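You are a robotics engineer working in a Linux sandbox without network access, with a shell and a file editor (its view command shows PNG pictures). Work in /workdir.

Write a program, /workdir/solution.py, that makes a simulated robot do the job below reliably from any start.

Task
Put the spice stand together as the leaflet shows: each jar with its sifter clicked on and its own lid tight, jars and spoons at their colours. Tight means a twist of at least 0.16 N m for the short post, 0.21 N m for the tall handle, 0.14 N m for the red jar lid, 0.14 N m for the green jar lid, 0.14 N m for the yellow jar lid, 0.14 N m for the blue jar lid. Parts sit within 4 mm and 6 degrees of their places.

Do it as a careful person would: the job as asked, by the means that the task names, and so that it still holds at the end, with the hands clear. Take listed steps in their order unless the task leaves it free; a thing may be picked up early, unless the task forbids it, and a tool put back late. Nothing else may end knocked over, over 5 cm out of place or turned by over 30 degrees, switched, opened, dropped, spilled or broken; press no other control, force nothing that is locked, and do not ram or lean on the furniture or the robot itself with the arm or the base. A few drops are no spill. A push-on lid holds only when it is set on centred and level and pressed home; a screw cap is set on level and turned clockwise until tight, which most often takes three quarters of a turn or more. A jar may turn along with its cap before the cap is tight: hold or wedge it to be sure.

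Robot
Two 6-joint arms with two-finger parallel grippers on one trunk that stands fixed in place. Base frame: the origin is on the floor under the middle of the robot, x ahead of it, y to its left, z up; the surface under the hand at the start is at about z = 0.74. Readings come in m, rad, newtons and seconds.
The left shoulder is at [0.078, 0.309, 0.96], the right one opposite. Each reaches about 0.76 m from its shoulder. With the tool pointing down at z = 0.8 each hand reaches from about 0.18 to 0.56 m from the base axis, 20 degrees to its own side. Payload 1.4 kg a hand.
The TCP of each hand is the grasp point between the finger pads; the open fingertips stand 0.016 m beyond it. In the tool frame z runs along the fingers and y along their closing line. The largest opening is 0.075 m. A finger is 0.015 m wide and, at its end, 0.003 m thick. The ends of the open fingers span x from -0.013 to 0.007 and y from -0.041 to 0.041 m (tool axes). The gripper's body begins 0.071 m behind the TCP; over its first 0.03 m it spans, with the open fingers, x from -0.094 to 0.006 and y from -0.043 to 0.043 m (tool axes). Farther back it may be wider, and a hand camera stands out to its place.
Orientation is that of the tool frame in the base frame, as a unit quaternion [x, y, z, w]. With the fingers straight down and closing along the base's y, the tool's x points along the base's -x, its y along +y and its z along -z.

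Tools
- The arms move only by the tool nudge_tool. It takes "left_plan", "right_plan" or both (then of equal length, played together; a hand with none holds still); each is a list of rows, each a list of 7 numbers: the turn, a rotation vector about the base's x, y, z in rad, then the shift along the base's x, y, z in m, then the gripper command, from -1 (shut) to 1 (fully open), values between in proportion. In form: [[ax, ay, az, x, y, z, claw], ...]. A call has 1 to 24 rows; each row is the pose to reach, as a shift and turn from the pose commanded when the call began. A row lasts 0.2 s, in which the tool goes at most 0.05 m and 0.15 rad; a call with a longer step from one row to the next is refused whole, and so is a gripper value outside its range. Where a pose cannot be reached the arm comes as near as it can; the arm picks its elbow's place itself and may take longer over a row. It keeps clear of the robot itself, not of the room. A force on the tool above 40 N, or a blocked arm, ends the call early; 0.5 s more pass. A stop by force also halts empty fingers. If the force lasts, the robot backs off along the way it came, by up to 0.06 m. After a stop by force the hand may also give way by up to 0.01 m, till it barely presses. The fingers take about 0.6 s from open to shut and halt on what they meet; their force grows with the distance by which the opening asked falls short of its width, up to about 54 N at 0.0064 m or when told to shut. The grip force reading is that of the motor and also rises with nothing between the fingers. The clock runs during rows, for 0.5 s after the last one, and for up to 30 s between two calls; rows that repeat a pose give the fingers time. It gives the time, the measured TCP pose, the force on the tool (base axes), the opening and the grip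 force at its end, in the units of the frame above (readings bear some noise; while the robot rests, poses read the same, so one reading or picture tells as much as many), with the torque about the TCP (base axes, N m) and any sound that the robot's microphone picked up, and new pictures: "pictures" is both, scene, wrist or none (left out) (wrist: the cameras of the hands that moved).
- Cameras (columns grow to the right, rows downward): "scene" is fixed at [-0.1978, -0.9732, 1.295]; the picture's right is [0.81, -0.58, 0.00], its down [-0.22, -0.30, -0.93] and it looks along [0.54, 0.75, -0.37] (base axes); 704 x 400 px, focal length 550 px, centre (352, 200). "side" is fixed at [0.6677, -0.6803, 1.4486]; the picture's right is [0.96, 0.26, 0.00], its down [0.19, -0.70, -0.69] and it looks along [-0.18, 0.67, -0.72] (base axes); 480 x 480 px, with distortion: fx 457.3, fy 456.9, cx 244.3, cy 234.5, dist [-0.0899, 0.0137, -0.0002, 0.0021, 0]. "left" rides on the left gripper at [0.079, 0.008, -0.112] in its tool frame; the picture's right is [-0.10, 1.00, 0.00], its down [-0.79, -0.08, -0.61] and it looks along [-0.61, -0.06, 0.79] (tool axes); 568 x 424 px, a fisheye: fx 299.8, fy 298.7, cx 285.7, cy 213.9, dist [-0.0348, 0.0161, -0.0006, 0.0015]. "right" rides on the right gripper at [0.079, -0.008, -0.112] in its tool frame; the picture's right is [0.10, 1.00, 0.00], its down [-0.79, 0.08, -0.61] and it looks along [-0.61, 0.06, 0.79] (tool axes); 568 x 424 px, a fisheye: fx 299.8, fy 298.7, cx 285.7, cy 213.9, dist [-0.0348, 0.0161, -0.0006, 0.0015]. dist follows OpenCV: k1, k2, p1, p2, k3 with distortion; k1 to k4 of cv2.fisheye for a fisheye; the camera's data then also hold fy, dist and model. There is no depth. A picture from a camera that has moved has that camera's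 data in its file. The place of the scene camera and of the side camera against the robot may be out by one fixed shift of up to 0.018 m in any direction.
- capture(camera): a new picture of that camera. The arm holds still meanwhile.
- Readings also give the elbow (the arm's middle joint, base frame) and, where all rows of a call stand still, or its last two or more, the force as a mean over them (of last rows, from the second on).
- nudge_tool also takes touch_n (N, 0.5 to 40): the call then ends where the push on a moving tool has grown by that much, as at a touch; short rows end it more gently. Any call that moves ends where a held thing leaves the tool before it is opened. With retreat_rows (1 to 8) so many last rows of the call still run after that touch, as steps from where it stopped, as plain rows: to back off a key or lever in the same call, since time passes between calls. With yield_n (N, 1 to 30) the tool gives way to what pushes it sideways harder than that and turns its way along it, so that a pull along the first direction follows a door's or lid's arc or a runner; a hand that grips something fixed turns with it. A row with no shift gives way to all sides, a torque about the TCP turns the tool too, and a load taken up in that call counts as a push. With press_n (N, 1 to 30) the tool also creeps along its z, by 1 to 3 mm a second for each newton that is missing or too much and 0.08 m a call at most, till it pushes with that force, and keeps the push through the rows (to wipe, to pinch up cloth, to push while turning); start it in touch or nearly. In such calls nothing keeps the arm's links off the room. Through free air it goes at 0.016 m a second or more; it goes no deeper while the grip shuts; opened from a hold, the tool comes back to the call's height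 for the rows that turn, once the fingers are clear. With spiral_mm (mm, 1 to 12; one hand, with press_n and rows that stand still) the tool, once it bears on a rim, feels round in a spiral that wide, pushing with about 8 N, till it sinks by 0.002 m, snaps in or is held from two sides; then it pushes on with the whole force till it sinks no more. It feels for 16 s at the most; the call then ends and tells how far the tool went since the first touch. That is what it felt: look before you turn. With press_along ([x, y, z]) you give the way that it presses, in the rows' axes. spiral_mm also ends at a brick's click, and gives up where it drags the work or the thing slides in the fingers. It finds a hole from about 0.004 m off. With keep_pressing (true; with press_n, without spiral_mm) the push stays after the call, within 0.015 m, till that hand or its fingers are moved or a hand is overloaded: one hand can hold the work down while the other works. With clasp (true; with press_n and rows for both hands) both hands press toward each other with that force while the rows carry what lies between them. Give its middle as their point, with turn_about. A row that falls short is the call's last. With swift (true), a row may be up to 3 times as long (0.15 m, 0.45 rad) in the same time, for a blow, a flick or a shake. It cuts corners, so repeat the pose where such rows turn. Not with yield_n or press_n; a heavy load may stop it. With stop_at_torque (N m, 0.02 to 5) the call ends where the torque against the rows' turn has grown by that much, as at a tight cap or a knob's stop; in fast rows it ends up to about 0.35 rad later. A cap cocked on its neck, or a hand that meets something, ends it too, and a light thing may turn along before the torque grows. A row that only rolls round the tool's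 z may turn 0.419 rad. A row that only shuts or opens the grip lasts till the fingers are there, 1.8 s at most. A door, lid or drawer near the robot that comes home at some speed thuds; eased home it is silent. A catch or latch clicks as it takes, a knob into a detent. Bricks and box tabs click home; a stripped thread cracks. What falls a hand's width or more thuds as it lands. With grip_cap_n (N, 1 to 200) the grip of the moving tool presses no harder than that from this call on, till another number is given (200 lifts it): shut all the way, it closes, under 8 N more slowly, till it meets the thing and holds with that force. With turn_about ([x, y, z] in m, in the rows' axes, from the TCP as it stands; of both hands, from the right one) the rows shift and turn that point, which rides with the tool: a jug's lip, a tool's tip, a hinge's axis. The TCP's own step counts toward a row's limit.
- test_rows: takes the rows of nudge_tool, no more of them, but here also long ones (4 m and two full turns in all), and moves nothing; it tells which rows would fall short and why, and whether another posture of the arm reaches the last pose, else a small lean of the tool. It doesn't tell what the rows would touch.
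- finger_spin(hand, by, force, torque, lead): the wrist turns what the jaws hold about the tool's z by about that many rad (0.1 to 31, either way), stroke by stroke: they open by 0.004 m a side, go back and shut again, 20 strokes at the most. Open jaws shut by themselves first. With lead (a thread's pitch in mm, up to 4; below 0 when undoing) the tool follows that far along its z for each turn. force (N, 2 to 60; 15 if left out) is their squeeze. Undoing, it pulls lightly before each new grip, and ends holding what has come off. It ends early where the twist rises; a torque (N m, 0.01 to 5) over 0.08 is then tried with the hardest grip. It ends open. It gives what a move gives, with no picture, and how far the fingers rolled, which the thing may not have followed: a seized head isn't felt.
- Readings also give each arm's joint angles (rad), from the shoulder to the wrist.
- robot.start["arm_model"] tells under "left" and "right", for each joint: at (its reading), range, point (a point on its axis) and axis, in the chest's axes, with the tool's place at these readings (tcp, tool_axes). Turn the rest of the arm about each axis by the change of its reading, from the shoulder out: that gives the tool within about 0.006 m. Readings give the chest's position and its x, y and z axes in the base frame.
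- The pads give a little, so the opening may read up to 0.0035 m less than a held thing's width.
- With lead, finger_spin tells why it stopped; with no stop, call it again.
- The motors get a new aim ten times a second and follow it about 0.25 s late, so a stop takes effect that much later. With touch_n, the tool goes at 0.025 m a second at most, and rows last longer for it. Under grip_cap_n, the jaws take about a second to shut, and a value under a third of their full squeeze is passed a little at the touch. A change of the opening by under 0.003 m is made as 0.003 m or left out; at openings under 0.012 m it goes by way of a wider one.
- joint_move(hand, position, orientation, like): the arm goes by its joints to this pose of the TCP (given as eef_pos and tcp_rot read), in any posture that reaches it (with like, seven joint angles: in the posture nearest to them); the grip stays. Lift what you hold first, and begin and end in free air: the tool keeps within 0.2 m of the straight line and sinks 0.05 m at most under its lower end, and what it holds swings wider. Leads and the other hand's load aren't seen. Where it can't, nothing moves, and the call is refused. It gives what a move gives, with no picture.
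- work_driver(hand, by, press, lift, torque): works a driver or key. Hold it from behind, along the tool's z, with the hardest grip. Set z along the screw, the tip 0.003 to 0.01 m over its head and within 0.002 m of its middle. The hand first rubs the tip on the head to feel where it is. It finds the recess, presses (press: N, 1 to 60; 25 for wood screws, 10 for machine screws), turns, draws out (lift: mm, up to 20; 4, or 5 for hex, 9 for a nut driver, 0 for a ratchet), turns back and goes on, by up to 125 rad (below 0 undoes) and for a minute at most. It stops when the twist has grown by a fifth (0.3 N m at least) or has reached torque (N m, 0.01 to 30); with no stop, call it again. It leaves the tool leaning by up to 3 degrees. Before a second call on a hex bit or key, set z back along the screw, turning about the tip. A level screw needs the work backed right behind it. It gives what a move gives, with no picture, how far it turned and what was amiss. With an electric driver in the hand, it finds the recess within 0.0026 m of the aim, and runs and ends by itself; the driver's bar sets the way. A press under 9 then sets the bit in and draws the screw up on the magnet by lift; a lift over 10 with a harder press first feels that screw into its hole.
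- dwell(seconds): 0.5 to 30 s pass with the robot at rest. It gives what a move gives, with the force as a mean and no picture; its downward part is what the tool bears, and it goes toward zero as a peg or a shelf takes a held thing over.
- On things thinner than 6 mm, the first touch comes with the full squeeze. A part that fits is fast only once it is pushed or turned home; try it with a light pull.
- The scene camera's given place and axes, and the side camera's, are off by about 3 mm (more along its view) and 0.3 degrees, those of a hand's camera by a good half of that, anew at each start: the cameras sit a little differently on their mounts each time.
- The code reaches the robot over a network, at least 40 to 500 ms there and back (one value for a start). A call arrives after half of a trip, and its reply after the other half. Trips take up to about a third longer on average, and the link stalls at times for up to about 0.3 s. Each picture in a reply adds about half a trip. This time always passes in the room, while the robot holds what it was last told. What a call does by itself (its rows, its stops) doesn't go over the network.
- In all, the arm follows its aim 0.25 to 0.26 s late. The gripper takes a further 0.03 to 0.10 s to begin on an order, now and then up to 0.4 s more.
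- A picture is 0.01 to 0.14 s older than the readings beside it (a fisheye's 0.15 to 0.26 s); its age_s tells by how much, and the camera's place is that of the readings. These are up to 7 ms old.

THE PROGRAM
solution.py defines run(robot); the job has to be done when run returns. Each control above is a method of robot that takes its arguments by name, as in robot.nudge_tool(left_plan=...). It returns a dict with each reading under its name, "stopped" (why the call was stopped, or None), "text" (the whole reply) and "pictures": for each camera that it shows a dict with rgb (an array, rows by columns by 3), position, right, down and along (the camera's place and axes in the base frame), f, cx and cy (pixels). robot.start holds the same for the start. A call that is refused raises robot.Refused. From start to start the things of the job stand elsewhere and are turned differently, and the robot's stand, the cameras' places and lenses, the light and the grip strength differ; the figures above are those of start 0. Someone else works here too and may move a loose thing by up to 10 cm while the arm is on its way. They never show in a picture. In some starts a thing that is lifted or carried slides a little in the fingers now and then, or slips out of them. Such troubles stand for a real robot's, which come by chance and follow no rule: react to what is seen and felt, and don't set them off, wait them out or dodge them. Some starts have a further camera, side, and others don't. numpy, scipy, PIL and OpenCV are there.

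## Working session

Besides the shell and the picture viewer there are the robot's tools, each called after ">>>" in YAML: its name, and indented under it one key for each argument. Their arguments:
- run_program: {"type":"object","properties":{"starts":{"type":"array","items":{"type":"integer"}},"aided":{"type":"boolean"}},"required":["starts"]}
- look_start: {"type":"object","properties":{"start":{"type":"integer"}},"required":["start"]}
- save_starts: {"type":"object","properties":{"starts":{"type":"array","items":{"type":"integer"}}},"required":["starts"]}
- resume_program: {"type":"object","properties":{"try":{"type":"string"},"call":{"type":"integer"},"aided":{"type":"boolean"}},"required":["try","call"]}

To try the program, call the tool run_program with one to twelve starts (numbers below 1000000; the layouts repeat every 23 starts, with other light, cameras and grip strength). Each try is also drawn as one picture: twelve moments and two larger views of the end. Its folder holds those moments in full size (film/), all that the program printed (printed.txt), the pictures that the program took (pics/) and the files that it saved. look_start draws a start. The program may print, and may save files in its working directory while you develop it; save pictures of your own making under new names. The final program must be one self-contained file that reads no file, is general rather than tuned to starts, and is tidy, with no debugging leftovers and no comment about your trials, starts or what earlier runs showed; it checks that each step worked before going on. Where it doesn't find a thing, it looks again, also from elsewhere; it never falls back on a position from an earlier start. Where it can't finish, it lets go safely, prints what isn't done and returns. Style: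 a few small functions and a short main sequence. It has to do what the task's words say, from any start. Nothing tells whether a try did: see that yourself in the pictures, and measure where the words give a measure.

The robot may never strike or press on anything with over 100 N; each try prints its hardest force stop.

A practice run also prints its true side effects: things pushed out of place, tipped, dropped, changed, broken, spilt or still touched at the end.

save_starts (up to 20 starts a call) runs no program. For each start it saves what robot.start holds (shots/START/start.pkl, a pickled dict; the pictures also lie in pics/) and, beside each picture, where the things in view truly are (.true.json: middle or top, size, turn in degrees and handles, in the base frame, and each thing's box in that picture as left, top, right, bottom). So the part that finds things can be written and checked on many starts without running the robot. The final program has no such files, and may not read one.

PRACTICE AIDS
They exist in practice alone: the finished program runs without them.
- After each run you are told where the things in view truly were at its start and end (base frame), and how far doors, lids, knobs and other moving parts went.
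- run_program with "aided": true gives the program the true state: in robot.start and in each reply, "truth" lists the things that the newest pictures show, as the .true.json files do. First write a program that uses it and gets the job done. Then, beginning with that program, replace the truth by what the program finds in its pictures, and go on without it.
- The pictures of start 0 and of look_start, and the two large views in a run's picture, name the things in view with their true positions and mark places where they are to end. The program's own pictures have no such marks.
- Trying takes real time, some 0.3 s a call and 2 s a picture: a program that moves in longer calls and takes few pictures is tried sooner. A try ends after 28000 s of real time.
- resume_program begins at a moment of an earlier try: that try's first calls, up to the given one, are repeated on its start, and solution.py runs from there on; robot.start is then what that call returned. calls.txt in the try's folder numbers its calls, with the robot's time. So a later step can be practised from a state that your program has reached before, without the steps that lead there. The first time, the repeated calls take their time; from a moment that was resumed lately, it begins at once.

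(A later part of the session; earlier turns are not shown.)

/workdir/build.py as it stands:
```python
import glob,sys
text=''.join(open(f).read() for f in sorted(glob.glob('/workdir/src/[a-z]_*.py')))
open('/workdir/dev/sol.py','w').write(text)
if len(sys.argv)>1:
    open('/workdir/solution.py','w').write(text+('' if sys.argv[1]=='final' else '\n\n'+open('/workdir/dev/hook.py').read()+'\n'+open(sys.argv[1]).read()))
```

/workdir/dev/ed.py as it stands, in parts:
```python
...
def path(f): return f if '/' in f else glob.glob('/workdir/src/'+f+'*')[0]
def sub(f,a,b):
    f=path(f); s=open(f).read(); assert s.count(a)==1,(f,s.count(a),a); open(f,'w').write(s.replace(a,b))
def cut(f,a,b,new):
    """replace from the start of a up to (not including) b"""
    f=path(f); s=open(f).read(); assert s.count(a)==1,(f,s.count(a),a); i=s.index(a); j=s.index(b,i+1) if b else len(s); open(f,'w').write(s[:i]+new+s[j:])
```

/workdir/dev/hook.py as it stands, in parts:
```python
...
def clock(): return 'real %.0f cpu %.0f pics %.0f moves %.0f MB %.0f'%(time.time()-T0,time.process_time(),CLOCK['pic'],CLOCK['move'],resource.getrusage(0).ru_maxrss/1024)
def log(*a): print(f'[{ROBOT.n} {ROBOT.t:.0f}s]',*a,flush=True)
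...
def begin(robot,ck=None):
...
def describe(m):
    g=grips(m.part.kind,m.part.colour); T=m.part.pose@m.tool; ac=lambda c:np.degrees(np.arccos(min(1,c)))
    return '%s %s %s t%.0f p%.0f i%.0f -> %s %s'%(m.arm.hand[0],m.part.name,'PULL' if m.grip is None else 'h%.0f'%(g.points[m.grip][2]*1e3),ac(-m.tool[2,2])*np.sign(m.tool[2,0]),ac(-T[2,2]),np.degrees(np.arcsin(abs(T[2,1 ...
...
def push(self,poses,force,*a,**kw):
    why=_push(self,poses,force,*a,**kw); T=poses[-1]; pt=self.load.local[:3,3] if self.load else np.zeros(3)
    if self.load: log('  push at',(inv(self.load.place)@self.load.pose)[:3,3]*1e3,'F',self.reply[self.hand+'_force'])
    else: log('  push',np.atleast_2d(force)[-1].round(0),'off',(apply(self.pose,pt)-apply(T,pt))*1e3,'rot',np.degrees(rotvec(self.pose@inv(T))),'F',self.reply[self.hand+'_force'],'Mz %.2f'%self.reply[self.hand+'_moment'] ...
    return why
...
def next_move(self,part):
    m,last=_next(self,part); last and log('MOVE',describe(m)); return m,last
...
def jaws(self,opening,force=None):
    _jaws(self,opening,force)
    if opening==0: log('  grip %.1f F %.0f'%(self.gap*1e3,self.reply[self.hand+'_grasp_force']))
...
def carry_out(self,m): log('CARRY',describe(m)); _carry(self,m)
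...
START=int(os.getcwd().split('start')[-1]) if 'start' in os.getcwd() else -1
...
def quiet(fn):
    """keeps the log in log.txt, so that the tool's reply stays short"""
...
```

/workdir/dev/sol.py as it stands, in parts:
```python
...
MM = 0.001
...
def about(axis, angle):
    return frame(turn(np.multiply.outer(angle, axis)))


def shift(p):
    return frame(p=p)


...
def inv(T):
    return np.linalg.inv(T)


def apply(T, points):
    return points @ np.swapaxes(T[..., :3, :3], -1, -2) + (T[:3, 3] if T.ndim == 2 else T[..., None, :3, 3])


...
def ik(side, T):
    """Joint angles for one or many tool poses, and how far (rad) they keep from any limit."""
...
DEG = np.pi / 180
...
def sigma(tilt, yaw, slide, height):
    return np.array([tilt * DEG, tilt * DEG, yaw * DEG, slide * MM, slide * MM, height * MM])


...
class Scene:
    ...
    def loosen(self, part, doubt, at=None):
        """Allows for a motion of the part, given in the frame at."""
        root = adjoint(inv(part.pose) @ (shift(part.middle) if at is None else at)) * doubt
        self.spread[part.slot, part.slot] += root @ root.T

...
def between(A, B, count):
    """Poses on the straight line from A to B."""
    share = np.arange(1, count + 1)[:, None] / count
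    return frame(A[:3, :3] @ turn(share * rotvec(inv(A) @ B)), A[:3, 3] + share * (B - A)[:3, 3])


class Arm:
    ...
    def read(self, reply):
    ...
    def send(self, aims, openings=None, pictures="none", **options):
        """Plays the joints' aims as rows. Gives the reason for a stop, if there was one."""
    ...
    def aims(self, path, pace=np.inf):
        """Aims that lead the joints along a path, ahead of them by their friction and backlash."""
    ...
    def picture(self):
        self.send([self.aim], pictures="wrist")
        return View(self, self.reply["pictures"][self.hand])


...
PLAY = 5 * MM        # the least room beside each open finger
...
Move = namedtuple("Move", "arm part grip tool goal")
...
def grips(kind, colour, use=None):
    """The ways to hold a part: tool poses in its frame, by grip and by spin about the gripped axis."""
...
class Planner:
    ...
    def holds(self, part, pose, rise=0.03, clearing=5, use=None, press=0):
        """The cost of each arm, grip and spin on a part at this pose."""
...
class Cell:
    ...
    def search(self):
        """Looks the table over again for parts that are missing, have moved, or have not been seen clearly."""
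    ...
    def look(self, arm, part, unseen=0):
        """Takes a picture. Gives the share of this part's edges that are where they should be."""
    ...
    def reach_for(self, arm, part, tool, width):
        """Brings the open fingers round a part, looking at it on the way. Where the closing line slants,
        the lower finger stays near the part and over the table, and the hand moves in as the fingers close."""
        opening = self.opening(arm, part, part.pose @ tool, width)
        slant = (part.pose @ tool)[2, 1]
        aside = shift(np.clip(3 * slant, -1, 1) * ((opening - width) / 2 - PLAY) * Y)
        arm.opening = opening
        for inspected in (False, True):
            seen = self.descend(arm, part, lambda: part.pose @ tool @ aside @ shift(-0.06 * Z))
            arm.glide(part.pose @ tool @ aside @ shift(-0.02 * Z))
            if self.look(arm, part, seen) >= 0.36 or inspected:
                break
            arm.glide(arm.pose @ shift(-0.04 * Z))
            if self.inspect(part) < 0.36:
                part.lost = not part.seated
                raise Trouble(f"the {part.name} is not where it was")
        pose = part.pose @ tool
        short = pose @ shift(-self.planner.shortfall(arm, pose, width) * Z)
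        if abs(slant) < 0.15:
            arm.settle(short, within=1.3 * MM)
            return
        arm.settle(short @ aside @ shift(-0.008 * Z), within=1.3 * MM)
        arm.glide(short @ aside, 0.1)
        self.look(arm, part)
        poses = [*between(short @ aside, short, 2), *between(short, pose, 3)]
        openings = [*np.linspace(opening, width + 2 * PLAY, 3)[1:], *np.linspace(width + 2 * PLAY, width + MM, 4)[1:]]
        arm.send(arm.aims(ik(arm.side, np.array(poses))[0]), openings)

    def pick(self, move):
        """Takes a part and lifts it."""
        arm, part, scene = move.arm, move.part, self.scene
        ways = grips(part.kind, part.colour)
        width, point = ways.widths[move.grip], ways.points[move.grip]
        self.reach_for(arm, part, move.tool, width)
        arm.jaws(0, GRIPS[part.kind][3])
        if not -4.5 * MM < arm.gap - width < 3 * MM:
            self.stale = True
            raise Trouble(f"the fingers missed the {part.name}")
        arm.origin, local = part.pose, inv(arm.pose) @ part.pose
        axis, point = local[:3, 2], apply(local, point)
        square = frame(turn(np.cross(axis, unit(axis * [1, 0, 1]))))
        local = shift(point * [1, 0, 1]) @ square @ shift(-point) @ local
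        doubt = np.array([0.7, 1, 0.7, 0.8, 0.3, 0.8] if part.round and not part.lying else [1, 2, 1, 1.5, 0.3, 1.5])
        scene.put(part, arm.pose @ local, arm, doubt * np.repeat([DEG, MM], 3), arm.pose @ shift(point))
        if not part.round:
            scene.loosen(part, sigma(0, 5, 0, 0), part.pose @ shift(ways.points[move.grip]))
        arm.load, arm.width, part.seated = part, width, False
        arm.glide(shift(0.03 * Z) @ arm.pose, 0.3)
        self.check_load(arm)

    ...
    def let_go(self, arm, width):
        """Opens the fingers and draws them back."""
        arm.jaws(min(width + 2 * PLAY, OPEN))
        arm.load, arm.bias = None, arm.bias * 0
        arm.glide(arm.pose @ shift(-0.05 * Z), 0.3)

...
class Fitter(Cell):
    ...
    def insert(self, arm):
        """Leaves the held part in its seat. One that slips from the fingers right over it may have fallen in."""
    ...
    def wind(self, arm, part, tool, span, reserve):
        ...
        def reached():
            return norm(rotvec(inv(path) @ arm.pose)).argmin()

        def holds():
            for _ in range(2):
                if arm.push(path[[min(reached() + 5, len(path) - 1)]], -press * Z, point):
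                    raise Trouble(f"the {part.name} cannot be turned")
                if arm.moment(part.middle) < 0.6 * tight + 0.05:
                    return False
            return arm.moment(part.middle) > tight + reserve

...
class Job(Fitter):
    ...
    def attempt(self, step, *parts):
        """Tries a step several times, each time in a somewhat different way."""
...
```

View /workdir/pics/sheet.jpg

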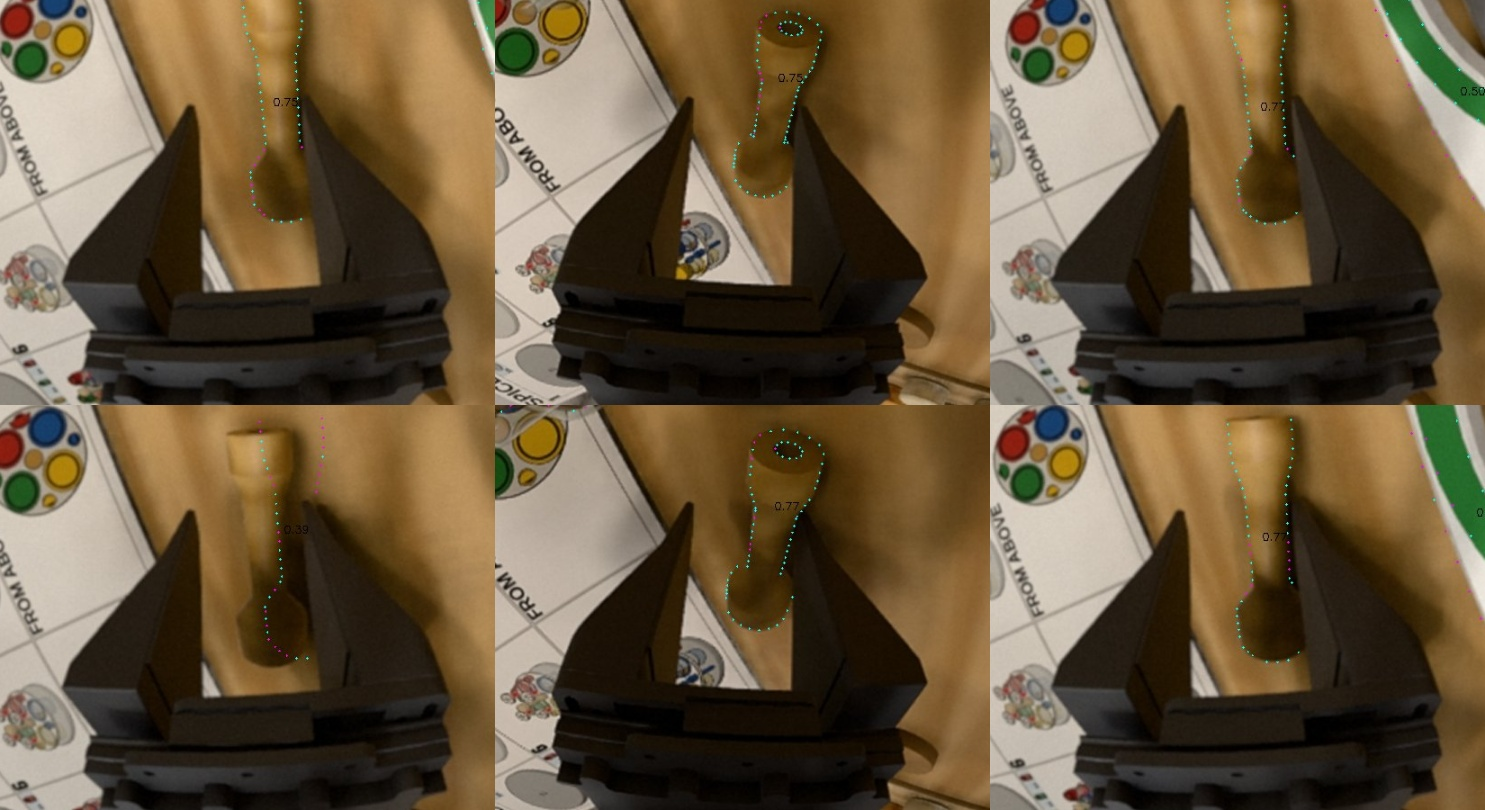

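```bash
cd /workdir && cat > dev/stats4.py <<'E'
import re,glob,collections
rows=[]
for d in sorted(glob.glob('/workdir/runs/04[01]_start*')+glob.glob('/workdir/runs/03[69]_start*')):
    try: L=open(d+'/log.txt').read().split('\n')
    except: continue
    cur=None
    for l in L:
        m=re.search(r'(MOVE|CARRY) (\w) (.*?) h(\d+) t(\S+) p(\d+) i(\d+)',l)
        if m: cur=m
        if 'TROUBLE' in l: cur=None
        g=re.search(r'  grip (\S+) F',l)
        if g and cur:
            if int(cur[7])>=15: rows.append((cur[3].split()[-1],int(cur[4]),int(cur[7]),int(cur[5]),float(g[1]),d[-11:],l.split()[0][1:]))
            cur=None
for k in sorted({r[0] for r in rows}):
    print(k,' | '.join('h%d i%d t%d %s'%(r[1],r[2],r[3],'%.0f'%r[4]+('' if r[4]>3 else ' MISS '+r[5]+' '+r[6])) for r in sorted(rows) if r[0]==k))
E
python3 dev/stats4.py
```

```text
handle h7 i20 t-138 20 | h36 i15 t-77 14 | h36 i15 t-77 15 | h36 i20 t-120 14 | h36 i20 t53 14 | h36 i25 t-77 14 | h36 i30 t-105 0 MISS 041_start78 533 | h36 i30 t-77 14 | h36 i35 t-77 14 | h36 i40 t-77 0 MISS 041_start78 473 | h36 i45 t-77 0 MISS 041_start78 624 | h36 i45 t-77 14 | h36 i45 t-77 14 | h46 i15 t-135 14 | h46 i15 t53 14 | h46 i20 t-120 14 | h46 i25 t-131 14 | h46 i25 t-131 14 | h46 i25 t-120 14 | h46 i30 t-131 14 | h46 i40 t-105 14 | h46 i45 t65 0 MISS 041_start77 586 | h46 i50 t65 0 MISS 041_start77 654 | h56 i25 t-131 14 | h84 i15 t42 28 | h84 i15 t65 28 | h84 i15 t65 29 | h84 i20 t44 27 | h84 i25 t-65 28 | h84 i25 t44 28 | h84 i25 t65 28 | h84 i30 t77 29 | h84 i35 t-65 28 | h84 i35 t77 28
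jar h45 i15 t78 45
post h6 i15 t-138 24 | h13 i35 t-138 0 MISS 040_start43 131 | h13 i35 t-138 24 | h21 i15 t-120 26 | h30 i15 t-120 25 | h30 i15 t-105 26 | h30 i15 t-65 26 | h30 i15 t44 26 | h30 i15 t53 25 | h30 i15 t53 25 | h30 i25 t-120 25 | h30 i30 t44 25 | h30 i30 t44 25 | h30 i30 t44 26 | h30 i30 t53 25 | h30 i35 t53 25 | h51 i15 t53 6 | h51 i30 t53 6 | h51 i30 t53 6 | h51 i45 t-65 6 | h51 i60 t-77 6 | h53 i30 t36 6 | h53 i55 t-105 6 | h53 i55 t-77 6
spoon h58 i15 t-90 10 | h58 i15 t-76 10 | h58 i15 t-76 10 | h58 i15 t-76 10 | h58 i15 t-76 10 | h58 i15 t-69 10 | h58 i15 t-69 10 | h58 i15 t-69 10 | h58 i15 t48 9 | h58 i15 t48 10 | h58 i15 t48 10 | h58 i15 t55 9 | h58 i15 t55 9 | h58 i15 t55 9 | h58 i15 t55 9 | h58 i15 t55 9 | h58 i15 t55 9 | h58 i15 t55 10 | h58 i15 t55 10 | h58 i15 t55 10 | h58 i15 t55 10 | h58 i15 t55 10 | h58 i15 t62 10 | h58 i15 t62 10 | h58 i15 t62 10 | h58 i15 t62 10 | h58 i15 t62 10 | h58 i15 t62 10 | h58 i15 t62 10 | h58 i15 t76 10 | h58 i29 t62 9 | h58 i29 t62 10 | h58 i29 t62 10 | h58 i29 t69 8 | h58 i29 t69 10 | h58 i30 t48 10 | h58 i30 t55 10 | h58 i30 t62 10 | h58 i30 t69 8
```

```bash
cd /workdir && cat dev/ed.py && python3 - <<'E'
import sys; sys.path.insert(0,'dev')
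from ed import *
sub('h_','''            for _ in range(2):
                if arm.push(path[[min(reached() + 5, len(path) - 1)]], -press * Z, point):''','''            for lead in (6, 8):
                if arm.push(path[[min(reached() + lead, len(path) - 1)]], -press * Z, point):''')
sub('g_','''        poses = [*between(short @ aside, short, 2), *between(short, pose, 3)]''','''        poses = [*between(short @ aside, short, 2), *between(short, pose @ shift(-np.sign(slant) * self.lead * Y), 3)]''')
E
python3 build.py && cat > solution.py <<'E'
import sys; sys.path.insert(0,'/workdir/dev')
from hook import *
def exp(robot):
    job=begin(robot); job.lead=0; job.attempt(job.survey); part=job.scene.handle; ways=grips('handle',None); rnd=np.random.default_rng(START)
    def once(k):
        if job.stale or not part.found: job.search()
        best=None
        for roll in np.arange(3)*5*DEG:
            pose=part.pose@about(Z,roll); costs=job.planner.holds(part,pose,clearing=np.inf); T=pose@ways.tools
            slant=np.abs(T[...,2,1]); costs[:,(slant<np.sin(33*DEG))|(slant>np.sin(52*DEG))]=np.inf; costs[:,ways.widths>.02]=np.inf
            costs=costs+rnd.random((2,len(ways.widths),1))
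            a,g,s=np.unravel_index(costs.argmin(),costs.shape)
            if best is None or costs.min()<best[0]: best=costs.min(),Move(job.arms[a],part,g,about(Z,roll)@ways.tools[g,s],part.pose)
        if best[0]==np.inf: log('NONE'); return
        m=best[1]; job.lead=(0,1.8*MM)[k%2]; before=part.middle; w=ways.widths[m.grip]
        job.reach_for(m.arm,part,m.tool,w); n=ROBOT.n
        rel=inv(m.arm.pose)@part.pose; v=m.arm.picture(); cv2.imwrite('g%04d.jpg'%n,v.rgb[...,::-1])
        m.arm.jaws(0,40); gap=m.arm.gap; cv2.imwrite('g%04db.jpg'%n,m.arm.picture().rgb[...,::-1])
        log('RESULT lead %.1f'%(job.lead*1e3),describe(m),'depth %.0f'%(1e3*apply(inv(m.tool),ways.points[m.grip])[2]),'at',apply(rel,ways.points[m.grip])*1e3,'gap %.1f'%(gap*1e3),'slant %+.1f'%(part.pose@m.tool)[2,1])
        job.let_go(m.arm,w); job.scene.loosen(part,sigma(0,8,6,0))
        if job.look(m.arm,part)<.5: job.stale=True; part.lost=True
    for k in range(14): job.attempt(once,k)
    job.attempt(job.park); log('END',clock())
run=quiet(exp)
E
```

```text
import glob
def path(f): return f if '/' in f else glob.glob('/workdir/src/'+f+'*')[0]
def sub(f,a,b):
    f=path(f); s=open(f).read(); assert s.count(a)==1,(f,s.count(a),a); open(f,'w').write(s.replace(a,b))
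def cut(f,a,b,new):
    """replace from the start of a up to (not including) b"""
    f=path(f); s=open(f).read(); assert s.count(a)==1,(f,s.count(a),a); i=s.index(a); j=s.index(b,i+1) if b else len(s); open(f,'w').write(s[:i]+new+s[j:])
```

>>> run_program:
  starts: [8,9,31,32]

```text
start 8: the program crashed; ended at 170 s after 69 calls; force stops 0; side effects: none; picture: runs/042_start8/film.png
truly, at the start (base frame, m): spice stand base middle [0.455, -0.075, 0.754], turned -90.0 degrees; holder plate middle [0.604, 0.124, 0.763], turned -93.0 degrees; paprika spice jar middle [0.33, -0.174, 0.785], turned 176.0 degrees; red measuring spoon middle [0.327, 0.164, 0.746], turned -172.0 degrees; sage spice jar middle [0.41, -0.212, 0.785], turned 175.0 degrees; green measuring spoon middle [0.387, 0.16, 0.746], turned 180.0 degrees; mustard spice jar middle [0.479, -0.206, 0.785], turned -97.0 degrees; yellow measuring spoon middle [0.435, 0.166, 0.745], turned -177.0 degrees; allspice spice jar middle [0.637, -0.148, 0.785], turned -77.0 degrees; blue measuring spoon middle [0.488, 0.168, 0.745], turned -179.0 degrees; short post middle [0.654, -0.055, 0.753], turned 97.0 degrees; tall handle middle [0.732, -0.295, 0.753], turned -94.0 degrees; white sifter middle [0.322, -0.022, 0.744], turned 119.0 degrees; red jar lid middle [0.512, -0.324, 0.75], turned 80.0 degrees; white sifter middle [0.383, 0.044, 0.744], turned 76.0 degrees; green jar lid middle [0.556, -0.224, 0.75], turned 83.0 degrees
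truly, at the end (base frame, m): spice stand base middle [0.455, -0.075, 0.754], turned -90.0 degrees; holder plate middle [0.604, 0.124, 0.763], turned -93.0 degrees; paprika spice jar middle [0.33, -0.174, 0.785], turned 176.0 degrees; red measuring spoon middle [0.327, 0.164, 0.746], turned -172.0 degrees; sage spice jar middle [0.41, -0.212, 0.785], turned 175.0 degrees; green measuring spoon middle [0.387, 0.16, 0.746], turned 180.0 degrees; mustard spice jar middle [0.479, -0.206, 0.785], turned -97.0 degrees; yellow measuring spoon middle [0.435, 0.166, 0.745], turned -177.0 degrees; allspice spice jar middle [0.637, -0.148, 0.785], turned -77.0 degrees; blue measuring spoon middle [0.488, 0.168, 0.745], turned -179.0 degrees; short post middle [0.654, -0.055, 0.753], turned 97.0 degrees; tall handle middle [0.732, -0.296, 0.753], turned -93.0 degrees; white sifter middle [0.322, -0.022, 0.744], turned 119.0 degrees; red jar lid middle [0.512, -0.324, 0.75], turned 80.0 degrees; white sifter middle [0.383, 0.044, 0.744], turned 76.0 degrees; green jar lid middle [0.556, -0.224, 0.75], turned 83.0 degrees

Traceback (most recent call last):
  File "/workdir/dev/hook.py", line 161, in run
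    try: fn(robot)
         ~~^^^^^^^
  File "solution.py", line 22, in exp
    for k in range(14): job.attempt(once,k)
                        ~~~~~~~~~~~^^^^^^^^
  File "/workdir/dev/sol.py", line 2071, in attempt
    return step(*parts)
  File "solution.py", line 16, in once
    job.reach_for(m.arm,part,m.tool,w); n=ROBOT.n
                                          ^^^^^^^
AttributeError: 'NoneType' object has no attribute 'n'

start 9: the program ran to its end; ended at 149 s after 57 calls; force stops 0; side effects: none; picture: runs/042_start9/film.png
truly, at the start (base frame, m): spice stand base middle [0.472, -0.079, 0.754], turned 87.0 degrees; holder plate middle [0.615, 0.13, 0.763], turned -90.0 degrees; paprika spice jar middle [0.321, -0.254, 0.785], turned -111.0 degrees; red measuring spoon middle [0.33, 0.157, 0.746], turned -180.0 degrees; sage spice jar middle [0.319, -0.179, 0.785], turned -107.0 degrees; green measuring spoon middle [0.389, 0.151, 0.746], turned -172.0 degrees; mustard spice jar middle [0.42, -0.241, 0.785], turned -57.0 degrees; yellow measuring spoon middle [0.438, 0.163, 0.745], turned 180.0 degrees; allspice spice jar middle [0.643, -0.191, 0.785], turned -51.0 degrees; blue measuring spoon middle [0.483, 0.139, 0.745], turned -176.0 degrees; short post middle [0.627, -0.086, 0.753], turned 45.0 degrees; tall handle middle [0.668, -0.283, 0.753], turned -73.0 degrees; white sifter middle [0.34, -0.032, 0.744], turned -11.0 degrees; red jar lid middle [0.502, -0.284, 0.75], turned 102.0 degrees; white sifter middle [0.326, 0.059, 0.744], turned 102.0 degrees; green jar lid middle [0.577, -0.288, 0.75], turned 149.0 degrees
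truly, at the end (base frame, m): spice stand base middle [0.472, -0.079, 0.754], turned 87.0 degrees; holder plate middle [0.615, 0.13, 0.763], turned -90.0 degrees; paprika spice jar middle [0.321, -0.254, 0.785], turned -111.0 degrees; red measuring spoon middle [0.33, 0.157, 0.746], turned -180.0 degrees; sage spice jar middle [0.319, -0.179, 0.785], turned -107.0 degrees; green measuring spoon middle [0.389, 0.151, 0.746], turned -172.0 degrees; mustard spice jar middle [0.42, -0.241, 0.785], turned -57.0 degrees; yellow measuring spoon middle [0.438, 0.163, 0.745], turned 180.0 degrees; allspice spice jar middle [0.643, -0.191, 0.785], turned -51.0 degrees; blue measuring spoon middle [0.483, 0.139, 0.745], turned -176.0 degrees; short post middle [0.627, -0.086, 0.753], turned 45.0 degrees; tall handle middle [0.668, -0.283, 0.753], turned -73.0 degrees; white sifter middle [0.34, -0.032, 0.744], turned -11.0 degrees; red jar lid middle [0.502, -0.284, 0.75], turned 102.0 degrees; white sifter middle [0.326, 0.059, 0.744], turned 102.0 degrees; green jar lid middle [0.577, -0.288, 0.75], turned 149.0 degrees
[57 149s] END real 127 cpu 22 pics 26 moves 69 MB 215

start 31: the program crashed; ended at 318 s after 135 calls; force stops 0; side effects: none; picture: runs/042_start31/film.png
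truly, at the start (base frame, m): spice stand base middle [0.455, -0.075, 0.754], turned -90.0 degrees; holder plate middle [0.604, 0.124, 0.763], turned -93.0 degrees; paprika spice jar middle [0.33, -0.174, 0.785], turned 176.0 degrees; red measuring spoon middle [0.327, 0.164, 0.746], turned -172.0 degrees; sage spice jar middle [0.41, -0.212, 0.785], turned 175.0 degrees; green measuring spoon middle [0.387, 0.16, 0.746], turned 180.0 degrees; mustard spice jar middle [0.479, -0.206, 0.785], turned -97.0 degrees; yellow measuring spoon middle [0.435, 0.166, 0.745], turned -177.0 degrees; allspice spice jar middle [0.637, -0.148, 0.785], turned -77.0 degrees; blue measuring spoon middle [0.488, 0.168, 0.745], turned -179.0 degrees; short post middle [0.654, -0.055, 0.753], turned 97.0 degrees; tall handle middle [0.732, -0.295, 0.753], turned -94.0 degrees; white sifter middle [0.322, -0.022, 0.744], turned 119.0 degrees; red jar lid middle [0.512, -0.324, 0.75], turned 80.0 degrees; white sifter middle [0.383, 0.044, 0.744], turned 76.0 degrees; green jar lid middle [0.556, -0.224, 0.75], turned 83.0 degrees
truly, at the end (base frame, m): spice stand base middle [0.455, -0.075, 0.754], turned -90.0 degrees; holder plate middle [0.604, 0.124, 0.763], turned -93.0 degrees; paprika spice jar middle [0.33, -0.174, 0.785], turned 176.0 degrees; red measuring spoon middle [0.327, 0.164, 0.746], turned -172.0 degrees; sage spice jar middle [0.41, -0.212, 0.785], turned 175.0 degrees; green measuring spoon middle [0.387, 0.16, 0.746], turned 180.0 degrees; mustard spice jar middle [0.478, -0.269, 0.785], turned -89.0 degrees; yellow measuring spoon middle [0.435, 0.166, 0.745], turned -177.0 degrees; allspice spice jar middle [0.637, -0.148, 0.785], turned -77.0 degrees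; blue measuring spoon middle [0.488, 0.168, 0.745], turned -179.0 degrees; short post middle [0.654, -0.055, 0.753], turned 97.0 degrees; tall handle middle [0.732, -0.294, 0.753], turned -94.0 degrees; white sifter middle [0.322, -0.022, 0.744], turned 119.0 degrees; red jar lid middle [0.512, -0.324, 0.75], turned 80.0 degrees; white sifter middle [0.383, 0.044, 0.744], turned 76.0 degrees; green jar lid middle [0.556, -0.224, 0.75], turned 83.0 degrees
[86 226s] TROUBLE something has been moved

Traceback (most recent call last):
  File "/workdir/dev/hook.py", line 161, in run
    try: fn(robot)
         ~~^^^^^^^
  File "solution.py", line 22, in exp
    for k in range(14): job.attempt(once,k)
                        ~~~~~~~~~~~^^^^^^^^
  File "/workdir/dev/sol.py", line 2071, in attempt
    return step(*parts)
  File "solution.py", line 16, in once
    job.reach_for(m.arm,part,m.tool,w); n=ROBOT.n
                                          ^^^^^^^
AttributeError: 'NoneType' object has no attribute 'n'

start 32: the program ran to its end; ended at 133 s after 55 calls; force stops 0; side effects: none; picture: runs/042_start32/film.png
truly, at the start (base frame, m): spice stand base middle [0.472, -0.079, 0.754], turned 87.0 degrees; holder plate middle [0.615, 0.13, 0.763], turned -90.0 degrees; paprika spice jar middle [0.321, -0.254, 0.785], turned -111.0 degrees; red measuring spoon middle [0.33, 0.157, 0.746], turned -180.0 degrees; sage spice jar middle [0.319, -0.179, 0.785], turned -107.0 degrees; green measuring spoon middle [0.389, 0.151, 0.746], turned -172.0 degrees; mustard spice jar middle [0.42, -0.241, 0.785], turned -57.0 degrees; yellow measuring spoon middle [0.438, 0.163, 0.745], turned 180.0 degrees; allspice spice jar middle [0.643, -0.191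, 0.785], turned -51.0 degrees; blue measuring spoon middle [0.483, 0.139, 0.745], turned -176.0 degrees; short post middle [0.627, -0.086, 0.753], turned 45.0 degrees; tall handle middle [0.668, -0.283, 0.753], turned -73.0 degrees; white sifter middle [0.34, -0.032, 0.744], turned -11.0 degrees; red jar lid middle [0.502, -0.284, 0.75], turned 102.0 degrees; white sifter middle [0.326, 0.059, 0.744], turned 102.0 degrees; green jar lid middle [0.577, -0.288, 0.75], turned 149.0 degrees
truly, at the end (base frame, m): spice stand base middle [0.472, -0.079, 0.754], turned 87.0 degrees; holder plate middle [0.615, 0.13, 0.763], turned -90.0 degrees; paprika spice jar middle [0.321, -0.254, 0.785], turned -111.0 degrees; red measuring spoon middle [0.33, 0.157, 0.746], turned -180.0 degrees; sage spice jar middle [0.319, -0.179, 0.785], turned -107.0 degrees; green measuring spoon middle [0.389, 0.151, 0.746], turned -172.0 degrees; mustard spice jar middle [0.42, -0.241, 0.785], turned -57.0 degrees; yellow measuring spoon middle [0.438, 0.163, 0.745], turned 180.0 degrees; allspice spice jar middle [0.643, -0.191, 0.785], turned -51.0 degrees; blue measuring spoon middle [0.483, 0.139, 0.745], turned -176.0 degrees; short post middle [0.627, -0.086, 0.753], turned 45.0 degrees; tall handle middle [0.668, -0.283, 0.753], turned -73.0 degrees; white sifter middle [0.34, -0.032, 0.744], turned -11.0 degrees; red jar lid middle [0.502, -0.284, 0.75], turned 102.0 degrees; white sifter middle [0.326, 0.059, 0.744], turned 102.0 degrees; green jar lid middle [0.577, -0.288, 0.75], turned 149.0 degrees
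[55 133s] END real 115 cpu 22 pics 24 moves 60 MB 219
```

```bash
cd /workdir && sed -i 's/n=ROBOT.n/n=job.robot.n/' solution.py && grep -n "job.robot.n" solution.py | wc -l
```

```text
1
```

>>> run_program:
  starts: [8,31,54]

```text
start 8: the program ran to its end; ended at 399 s after 192 calls; force stops 0; side effects: none; picture: runs/043_start8/film.png
truly, at the start (base frame, m): spice stand base middle [0.455, -0.075, 0.754], turned -90.0 degrees; holder plate middle [0.604, 0.124, 0.763], turned -93.0 degrees; paprika spice jar middle [0.33, -0.174, 0.785], turned 176.0 degrees; red measuring spoon middle [0.327, 0.164, 0.746], turned -172.0 degrees; sage spice jar middle [0.41, -0.212, 0.785], turned 175.0 degrees; green measuring spoon middle [0.387, 0.16, 0.746], turned 180.0 degrees; mustard spice jar middle [0.479, -0.206, 0.785], turned -97.0 degrees; yellow measuring spoon middle [0.435, 0.166, 0.745], turned -177.0 degrees; allspice spice jar middle [0.637, -0.148, 0.785], turned -77.0 degrees; blue measuring spoon middle [0.488, 0.168, 0.745], turned -179.0 degrees; short post middle [0.654, -0.055, 0.753], turned 97.0 degrees; tall handle middle [0.732, -0.295, 0.753], turned -94.0 degrees; white sifter middle [0.322, -0.022, 0.744], turned 119.0 degrees; red jar lid middle [0.512, -0.324, 0.75], turned 80.0 degrees; white sifter middle [0.383, 0.044, 0.744], turned 76.0 degrees; green jar lid middle [0.556, -0.224, 0.75], turned 83.0 degrees
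truly, at the end (base frame, m): spice stand base middle [0.455, -0.075, 0.754], turned -90.0 degrees; holder plate middle [0.604, 0.124, 0.763], turned -93.0 degrees; paprika spice jar middle [0.33, -0.174, 0.785], turned 176.0 degrees; red measuring spoon middle [0.327, 0.164, 0.746], turned -172.0 degrees; sage spice jar middle [0.41, -0.212, 0.785], turned 175.0 degrees; green measuring spoon middle [0.387, 0.16, 0.746], turned 180.0 degrees; mustard spice jar middle [0.479, -0.206, 0.785], turned -97.0 degrees; yellow measuring spoon middle [0.435, 0.166, 0.745], turned -177.0 degrees; allspice spice jar middle [0.637, -0.148, 0.785], turned -77.0 degrees; blue measuring spoon middle [0.488, 0.168, 0.745], turned -179.0 degrees; short post middle [0.654, -0.055, 0.753], turned 97.0 degrees; tall handle middle [0.732, -0.365, 0.753], turned 84.0 degrees; white sifter middle [0.322, -0.022, 0.744], turned 119.0 degrees; red jar lid middle [0.512, -0.324, 0.75], turned 80.0 degrees; white sifter middle [0.383, 0.044, 0.744], turned 76.0 degrees; green jar lid middle [0.556, -0.224, 0.75], turned 83.0 degrees
[192 399s] END real 294 cpu 31 pics 92 moves 168 MB 219

start 31: the program ran to its end; ended at 644 s after 334 calls; force stops 0; side effects: none; picture: runs/043_start31/film.png
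truly, at the start (base frame, m): spice stand base middle [0.455, -0.075, 0.754], turned -90.0 degrees; holder plate middle [0.604, 0.124, 0.763], turned -93.0 degrees; paprika spice jar middle [0.33, -0.174, 0.785], turned 176.0 degrees; red measuring spoon middle [0.327, 0.164, 0.746], turned -172.0 degrees; sage spice jar middle [0.41, -0.212, 0.785], turned 175.0 degrees; green measuring spoon middle [0.387, 0.16, 0.746], turned 180.0 degrees; mustard spice jar middle [0.479, -0.206, 0.785], turned -97.0 degrees; yellow measuring spoon middle [0.435, 0.166, 0.745], turned -177.0 degrees; allspice spice jar middle [0.637, -0.148, 0.785], turned -77.0 degrees; blue measuring spoon middle [0.488, 0.168, 0.745], turned -179.0 degrees; short post middle [0.654, -0.055, 0.753], turned 97.0 degrees; tall handle middle [0.732, -0.295, 0.753], turned -94.0 degrees; white sifter middle [0.322, -0.022, 0.744], turned 119.0 degrees; red jar lid middle [0.512, -0.324, 0.75], turned 80.0 degrees; white sifter middle [0.383, 0.044, 0.744], turned 76.0 degrees; green jar lid middle [0.556, -0.224, 0.75], turned 83.0 degrees
truly, at the end (base frame, m): spice stand base middle [0.455, -0.075, 0.754], turned -90.0 degrees; holder plate middle [0.604, 0.124, 0.763], turned -93.0 degrees; paprika spice jar middle [0.33, -0.174, 0.785], turned 176.0 degrees; red measuring spoon middle [0.327, 0.164, 0.746], turned -172.0 degrees; sage spice jar middle [0.41, -0.212, 0.785], turned 175.0 degrees; green measuring spoon middle [0.387, 0.16, 0.746], turned 180.0 degrees; mustard spice jar middle [0.479, -0.206, 0.785], turned -97.0 degrees; yellow measuring spoon middle [0.435, 0.166, 0.745], turned -177.0 degrees; allspice spice jar middle [0.637, -0.148, 0.785], turned -77.0 degrees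; blue measuring spoon middle [0.488, 0.168, 0.745], turned -179.0 degrees; short post middle [0.654, -0.055, 0.753], turned 97.0 degrees; tall handle middle [0.723, -0.372, 0.753], turned -115.0 degrees; white sifter middle [0.322, -0.022, 0.744], turned 119.0 degrees; red jar lid middle [0.512, -0.324, 0.75], turned 80.0 degrees; white sifter middle [0.383, 0.044, 0.744], turned 76.0 degrees; green jar lid middle [0.556, -0.224, 0.75], turned 83.0 degrees
[334 644s] END real 487 cpu 50 pics 144 moves 291 MB 219

start 54: the program ran to its end; ended at 440 s after 192 calls; force stops 0; side effects: none; picture: runs/043_start54/film.png
truly, at the start (base frame, m): spice stand base middle [0.455, -0.075, 0.754], turned -90.0 degrees; holder plate middle [0.604, 0.124, 0.763], turned -93.0 degrees; paprika spice jar middle [0.33, -0.174, 0.785], turned 176.0 degrees; red measuring spoon middle [0.327, 0.164, 0.746], turned -172.0 degrees; sage spice jar middle [0.41, -0.212, 0.785], turned 175.0 degrees; green measuring spoon middle [0.387, 0.16, 0.746], turned 180.0 degrees; mustard spice jar middle [0.479, -0.206, 0.785], turned -97.0 degrees; yellow measuring spoon middle [0.435, 0.166, 0.745], turned -177.0 degrees; allspice spice jar middle [0.637, -0.148, 0.785], turned -77.0 degrees; blue measuring spoon middle [0.488, 0.168, 0.745], turned -179.0 degrees; short post middle [0.654, -0.055, 0.753], turned 97.0 degrees; tall handle middle [0.732, -0.295, 0.753], turned -94.0 degrees; white sifter middle [0.322, -0.022, 0.744], turned 119.0 degrees; red jar lid middle [0.512, -0.324, 0.75], turned 80.0 degrees; white sifter middle [0.383, 0.044, 0.744], turned 76.0 degrees; green jar lid middle [0.556, -0.224, 0.75], turned 83.0 degrees
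truly, at the end (base frame, m): spice stand base middle [0.455, -0.075, 0.754], turned -90.0 degrees; holder plate middle [0.604, 0.124, 0.763], turned -93.0 degrees; paprika spice jar middle [0.33, -0.174, 0.785], turned 176.0 degrees; red measuring spoon middle [0.327, 0.164, 0.746], turned -172.0 degrees; sage spice jar middle [0.41, -0.212, 0.785], turned 175.0 degrees; green measuring spoon middle [0.387, 0.16, 0.746], turned 180.0 degrees; mustard spice jar middle [0.479, -0.206, 0.785], turned -97.0 degrees; yellow measuring spoon middle [0.435, 0.166, 0.745], turned -177.0 degrees; allspice spice jar middle [0.637, -0.148, 0.785], turned -77.0 degrees; blue measuring spoon middle [0.488, 0.168, 0.745], turned -179.0 degrees; short post middle [0.654, -0.055, 0.753], turned 97.0 degrees; tall handle middle [0.734, -0.377, 0.753], turned 88.0 degrees; white sifter middle [0.322, -0.022, 0.744], turned 119.0 degrees; red jar lid middle [0.512, -0.324, 0.75], turned 80.0 degrees; white sifter middle [0.383, 0.044, 0.744], turned 76.0 degrees; green jar lid middle [0.556, -0.224, 0.75], turned 83.0 degrees
[192 440s] END real 313 cpu 32 pics 95 moves 183 MB 216
```

```bash
cd /workdir && for s in 8 31 54; do echo $s; grep -h "RESULT\|NONE" runs/043_start$s/log.txt | uniq -f2 | cut -c1-150; done
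```

```text
8
[71 168s] RESULT lead 0.0 r handle h56 t-138 p59 i35 -> lying [0.69, -0.29] depth 13 at [-1.   4.1 10.4] gap 13.7 slant -0.6
[89 198s] RESULT lead 1.8 r handle h56 t-138 p59 i35 -> lying [0.69, -0.29] depth 13 at [ 1.  -0.5 12.2] gap 13.3 slant -0.6
[107 228s] RESULT lead 0.0 r handle h46 t-138 p59 i35 -> lying [0.69, -0.29] depth 13 at [-0.1  2.3 11.7] gap 13.7 slant -0.6
[126 260s] RESULT lead 1.8 r handle h56 t-138 p59 i35 -> lying [0.69, -0.3] depth 13 at [ 0.5 -0.7 12.7] gap 13.3 slant -0.6
[144 290s] RESULT lead 0.0 r handle h56 t-138 p59 i35 -> lying [0.69, -0.3] depth 13 at [-1.7  1.3 12.3] gap 0.0 slant -0.6
[189 391s] NONE
31
[96 231s] RESULT lead 0.0 r handle h56 t-138 p59 i35 -> lying [0.69, -0.29] depth 13 at [-1.1  3.7 12.8] gap 13.4 slant -0.6
[114 259s] RESULT lead 1.8 r handle h46 t-138 p59 i35 -> lying [0.69, -0.29] depth 13 at [ 1.2 -3.9 14.4] gap 14.1 slant -0.6
[139 296s] RESULT lead 0.0 r handle h56 t-138 p59 i35 -> lying [0.68, -0.29] depth 13 at [ 2.4  4.6 12.1] gap 13.2 slant -0.6
[158 326s] RESULT lead 1.8 r handle h46 t-138 p59 i35 -> lying [0.68, -0.29] depth 13 at [ 2.8 -1.6 13.9] gap 13.9 slant -0.6
[176 352s] RESULT lead 0.0 r handle h56 t-138 p59 i35 -> lying [0.69, -0.29] depth 13 at [-2.7  2.4 11.2] gap 13.6 slant -0.6
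[195 380s] RESULT lead 1.8 r handle h56 t-138 p59 i35 -> lying [0.69, -0.29] depth 13 at [ 0.9 -1.  14.6] gap 13.4 slant -0.6
[213 409s] RESULT lead 0.0 r handle h56 t-138 p59 i35 -> lying [0.69, -0.29] depth 13 at [-0.5  3.  12.6] gap 13.4 slant -0.6
[231 436s] RESULT lead 1.8 r handle h56 t-138 p59 i35 -> lying [0.69, -0.28] depth 13 at [ 0.3 -0.4 13.8] gap 13.2 slant -0.6
[249 464s] RESULT lead 0.0 r handle h46 t-138 p59 i35 -> lying [0.69, -0.28] depth 13 at [-0.6  3.5 11.4] gap 13.9 slant -0.6
[270 494s] RESULT lead 1.8 r handle h56 t-138 p59 i35 -> lying [0.69, -0.28] depth 13 at [ 0.5 -2.8 12.9] gap 0.0 slant -0.6
[331 636s] NONE
54
[70 182s] RESULT lead 0.0 r handle h46 t-138 p59 i35 -> lying [0.69, -0.29] depth 13 at [-0.1  3.4 13.3] gap 13.8 slant -0.6
[88 216s] RESULT lead 1.8 r handle h56 t-138 p59 i35 -> lying [0.69, -0.29] depth 13 at [ 1.9 -1.4 13.7] gap 13.2 slant -0.6
[106 250s] RESULT lead 0.0 r handle h46 t-138 p59 i35 -> lying [0.69, -0.29] depth 13 at [-0.7  3.  12.9] gap 13.8 slant -0.6
[125 287s] RESULT lead 1.8 r handle h56 t-138 p59 i35 -> lying [0.69, -0.3] depth 13 at [ 1.  -0.1 13.1] gap 13.2 slant -0.6
[143 320s] RESULT lead 0.0 r handle h56 t-138 p59 i35 -> lying [0.69, -0.3] depth 13 at [ 4.   7.3 13.1] gap 0.0 slant -0.6
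[189 431s] NONE
```

```bash
cd /workdir && ls runs/043_start8/g*.jpg | head -20; python3 - <<'E'
import cv2,numpy as np,glob
def pair(s,k):
    f=sorted(x for x in glob.glob('/workdir/runs/043_start%d/g*.jpg'%s) if not x.endswith('b.jpg'))[k]
    return np.vstack([cv2.resize(cv2.imread(g)[110:330,170:400],None,fx=1.3,fy=1.3,interpolation=cv2.INTER_CUBIC) for g in (f,f[:-4]+'b.jpg')])
cv2.imwrite('/workdir/pics/sheet.jpg',np.hstack([pair(8,3),pair(8,4),pair(31,8),pair(31,9),pair(54,4)]))
E
```

```text
runs/043_start8/g0068.jpg
runs/043_start8/g0068b.jpg
runs/043_start8/g0086.jpg
runs/043_start8/g0086b.jpg
runs/043_start8/g0104.jpg
runs/043_start8/g0104b.jpg
runs/043_start8/g0123.jpg
runs/043_start8/g0123b.jpg
runs/043_start8/g0141.jpg
runs/043_start8/g0141b.jpg
```

View /workdir/pics/sheet.jpg

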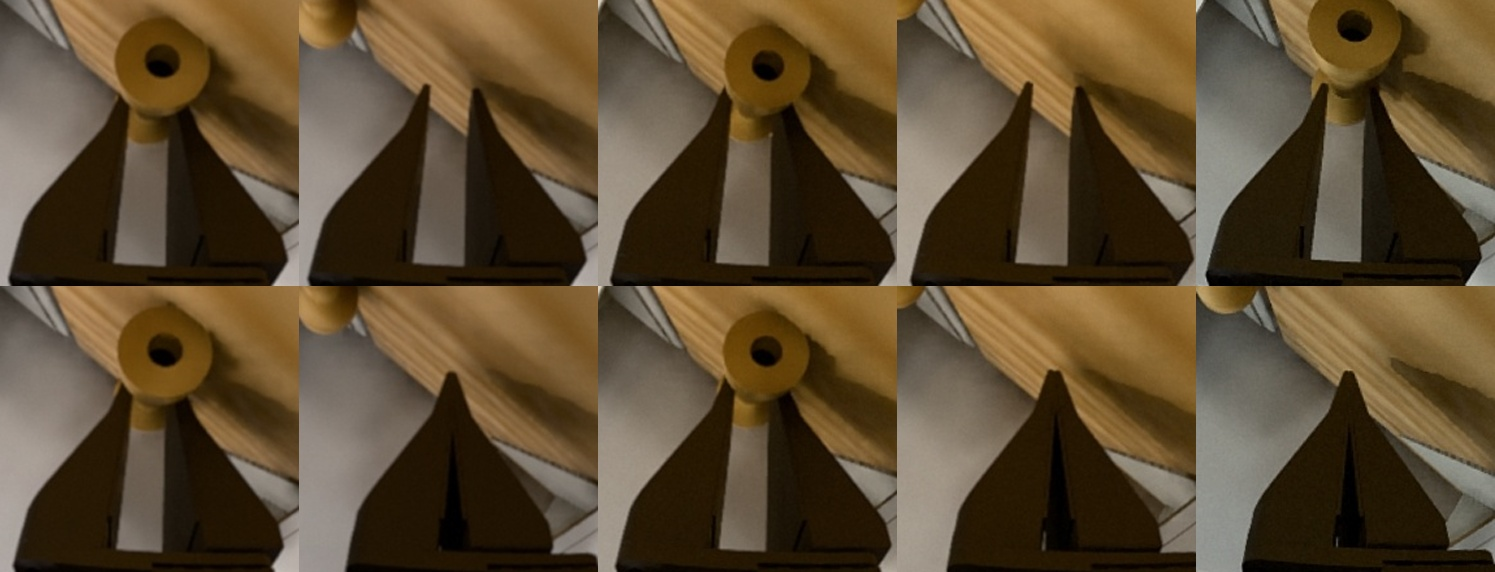

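```bash
cd /workdir && python3 - <<'E'
import sys; sys.path.insert(0,'dev')
from ed import *
cut('g_','''        poses = [*between(short @ aside, short, 2)''','''
    def pick(self''','''        poses = [*between(short @ aside, short, 2), *between(short, pose @ shift(-np.sign(slant) * 1.2 * MM * Y), 3)]
        plays = np.array([(opening - width) / 4 + PLAY / 2, PLAY, 3.5 * MM, 2 * MM, 2 * MM])
        arm.send(arm.aims(ik(arm.side, np.array(poses))[0]), list(width + 2 * plays))
        arm.jaws(0, 6)
''')
sub('g_','''the lower finger stays near the part and over the table, and the hand moves in as the fingers close."""''','''the lower finger stays over the table, and the hand moves in as the fingers close gently."""''')
E
python3 build.py && cat > solution.py <<'E'
import sys; sys.path.insert(0,'/workdir/dev')
from hook import *
def exp(robot):
    job=begin(robot); job.attempt(job.survey); part=job.scene.handle; ways=grips('handle',None); rnd=np.random.default_rng(START)
    def slanted(at):
        best=np.inf,None
        for roll in np.arange(3)*5*DEG:
            pose=at@about(Z,roll); costs=job.planner.holds(part,pose,clearing=np.inf); T=pose@ways.tools
            slant=np.abs(T[...,2,1]); costs[:,(slant<np.sin(33*DEG))|(slant>np.sin(52*DEG))]=np.inf; costs[:,ways.widths>.02]=np.inf
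            costs=costs+2*rnd.random((2,len(ways.widths),1))
            a,g,s=np.unravel_index(costs.argmin(),costs.shape)
            if costs.min()<best[0]: best=costs.min(),Move(job.arms[a],part,g,about(Z,roll)@ways.tools[g,s],at)
        return best[1]
    def once(k):
        if job.stale or not part.found: job.search()
        m=slanted(part.pose)
        if m is None or k%4==3:
            spots=[s for s in job.planner.spots(part,[(job.scene.base.middle,.1)],4,8) if s[2,2]<.7]; rnd.shuffle(spots); spots=[s for s in spots[:25] if slanted(s)][:4]
            m=job.planner.next_move(part,spots,.03) if spots else None
            if m: job.carry_out(m)
            else: log('NONE')
            return
        w=ways.widths[m.grip]
        job.reach_for(m.arm,part,m.tool,w); n=job.robot.n; soft=m.arm.gap
        rel=inv(m.arm.pose)@part.pose; v=m.arm.picture(); cv2.imwrite('g%04d.jpg'%n,v.rgb[...,::-1])
        m.arm.jaws(0,40); gap=m.arm.gap; cv2.imwrite('g%04db.jpg'%n,m.arm.picture().rgb[...,::-1])
        log('RESULT',describe(m),'depth %.0f'%(1e3*apply(inv(m.tool),ways.points[m.grip])[2]),'at',apply(rel,ways.points[m.grip])*1e3,'gap %.1f %.1f'%(soft*1e3,gap*1e3),'slant %+.1f'%(part.pose@m.tool)[2,1])
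        job.let_go(m.arm,w); job.scene.loosen(part,sigma(0,8,6,0))
        if job.look(m.arm,part)<.5: job.stale=True; part.lost=True
    for k in range(20): job.attempt(once,k)
    job.attempt(job.park); log('END',clock())
run=quiet(exp)
E
```

```text
(no output)
```

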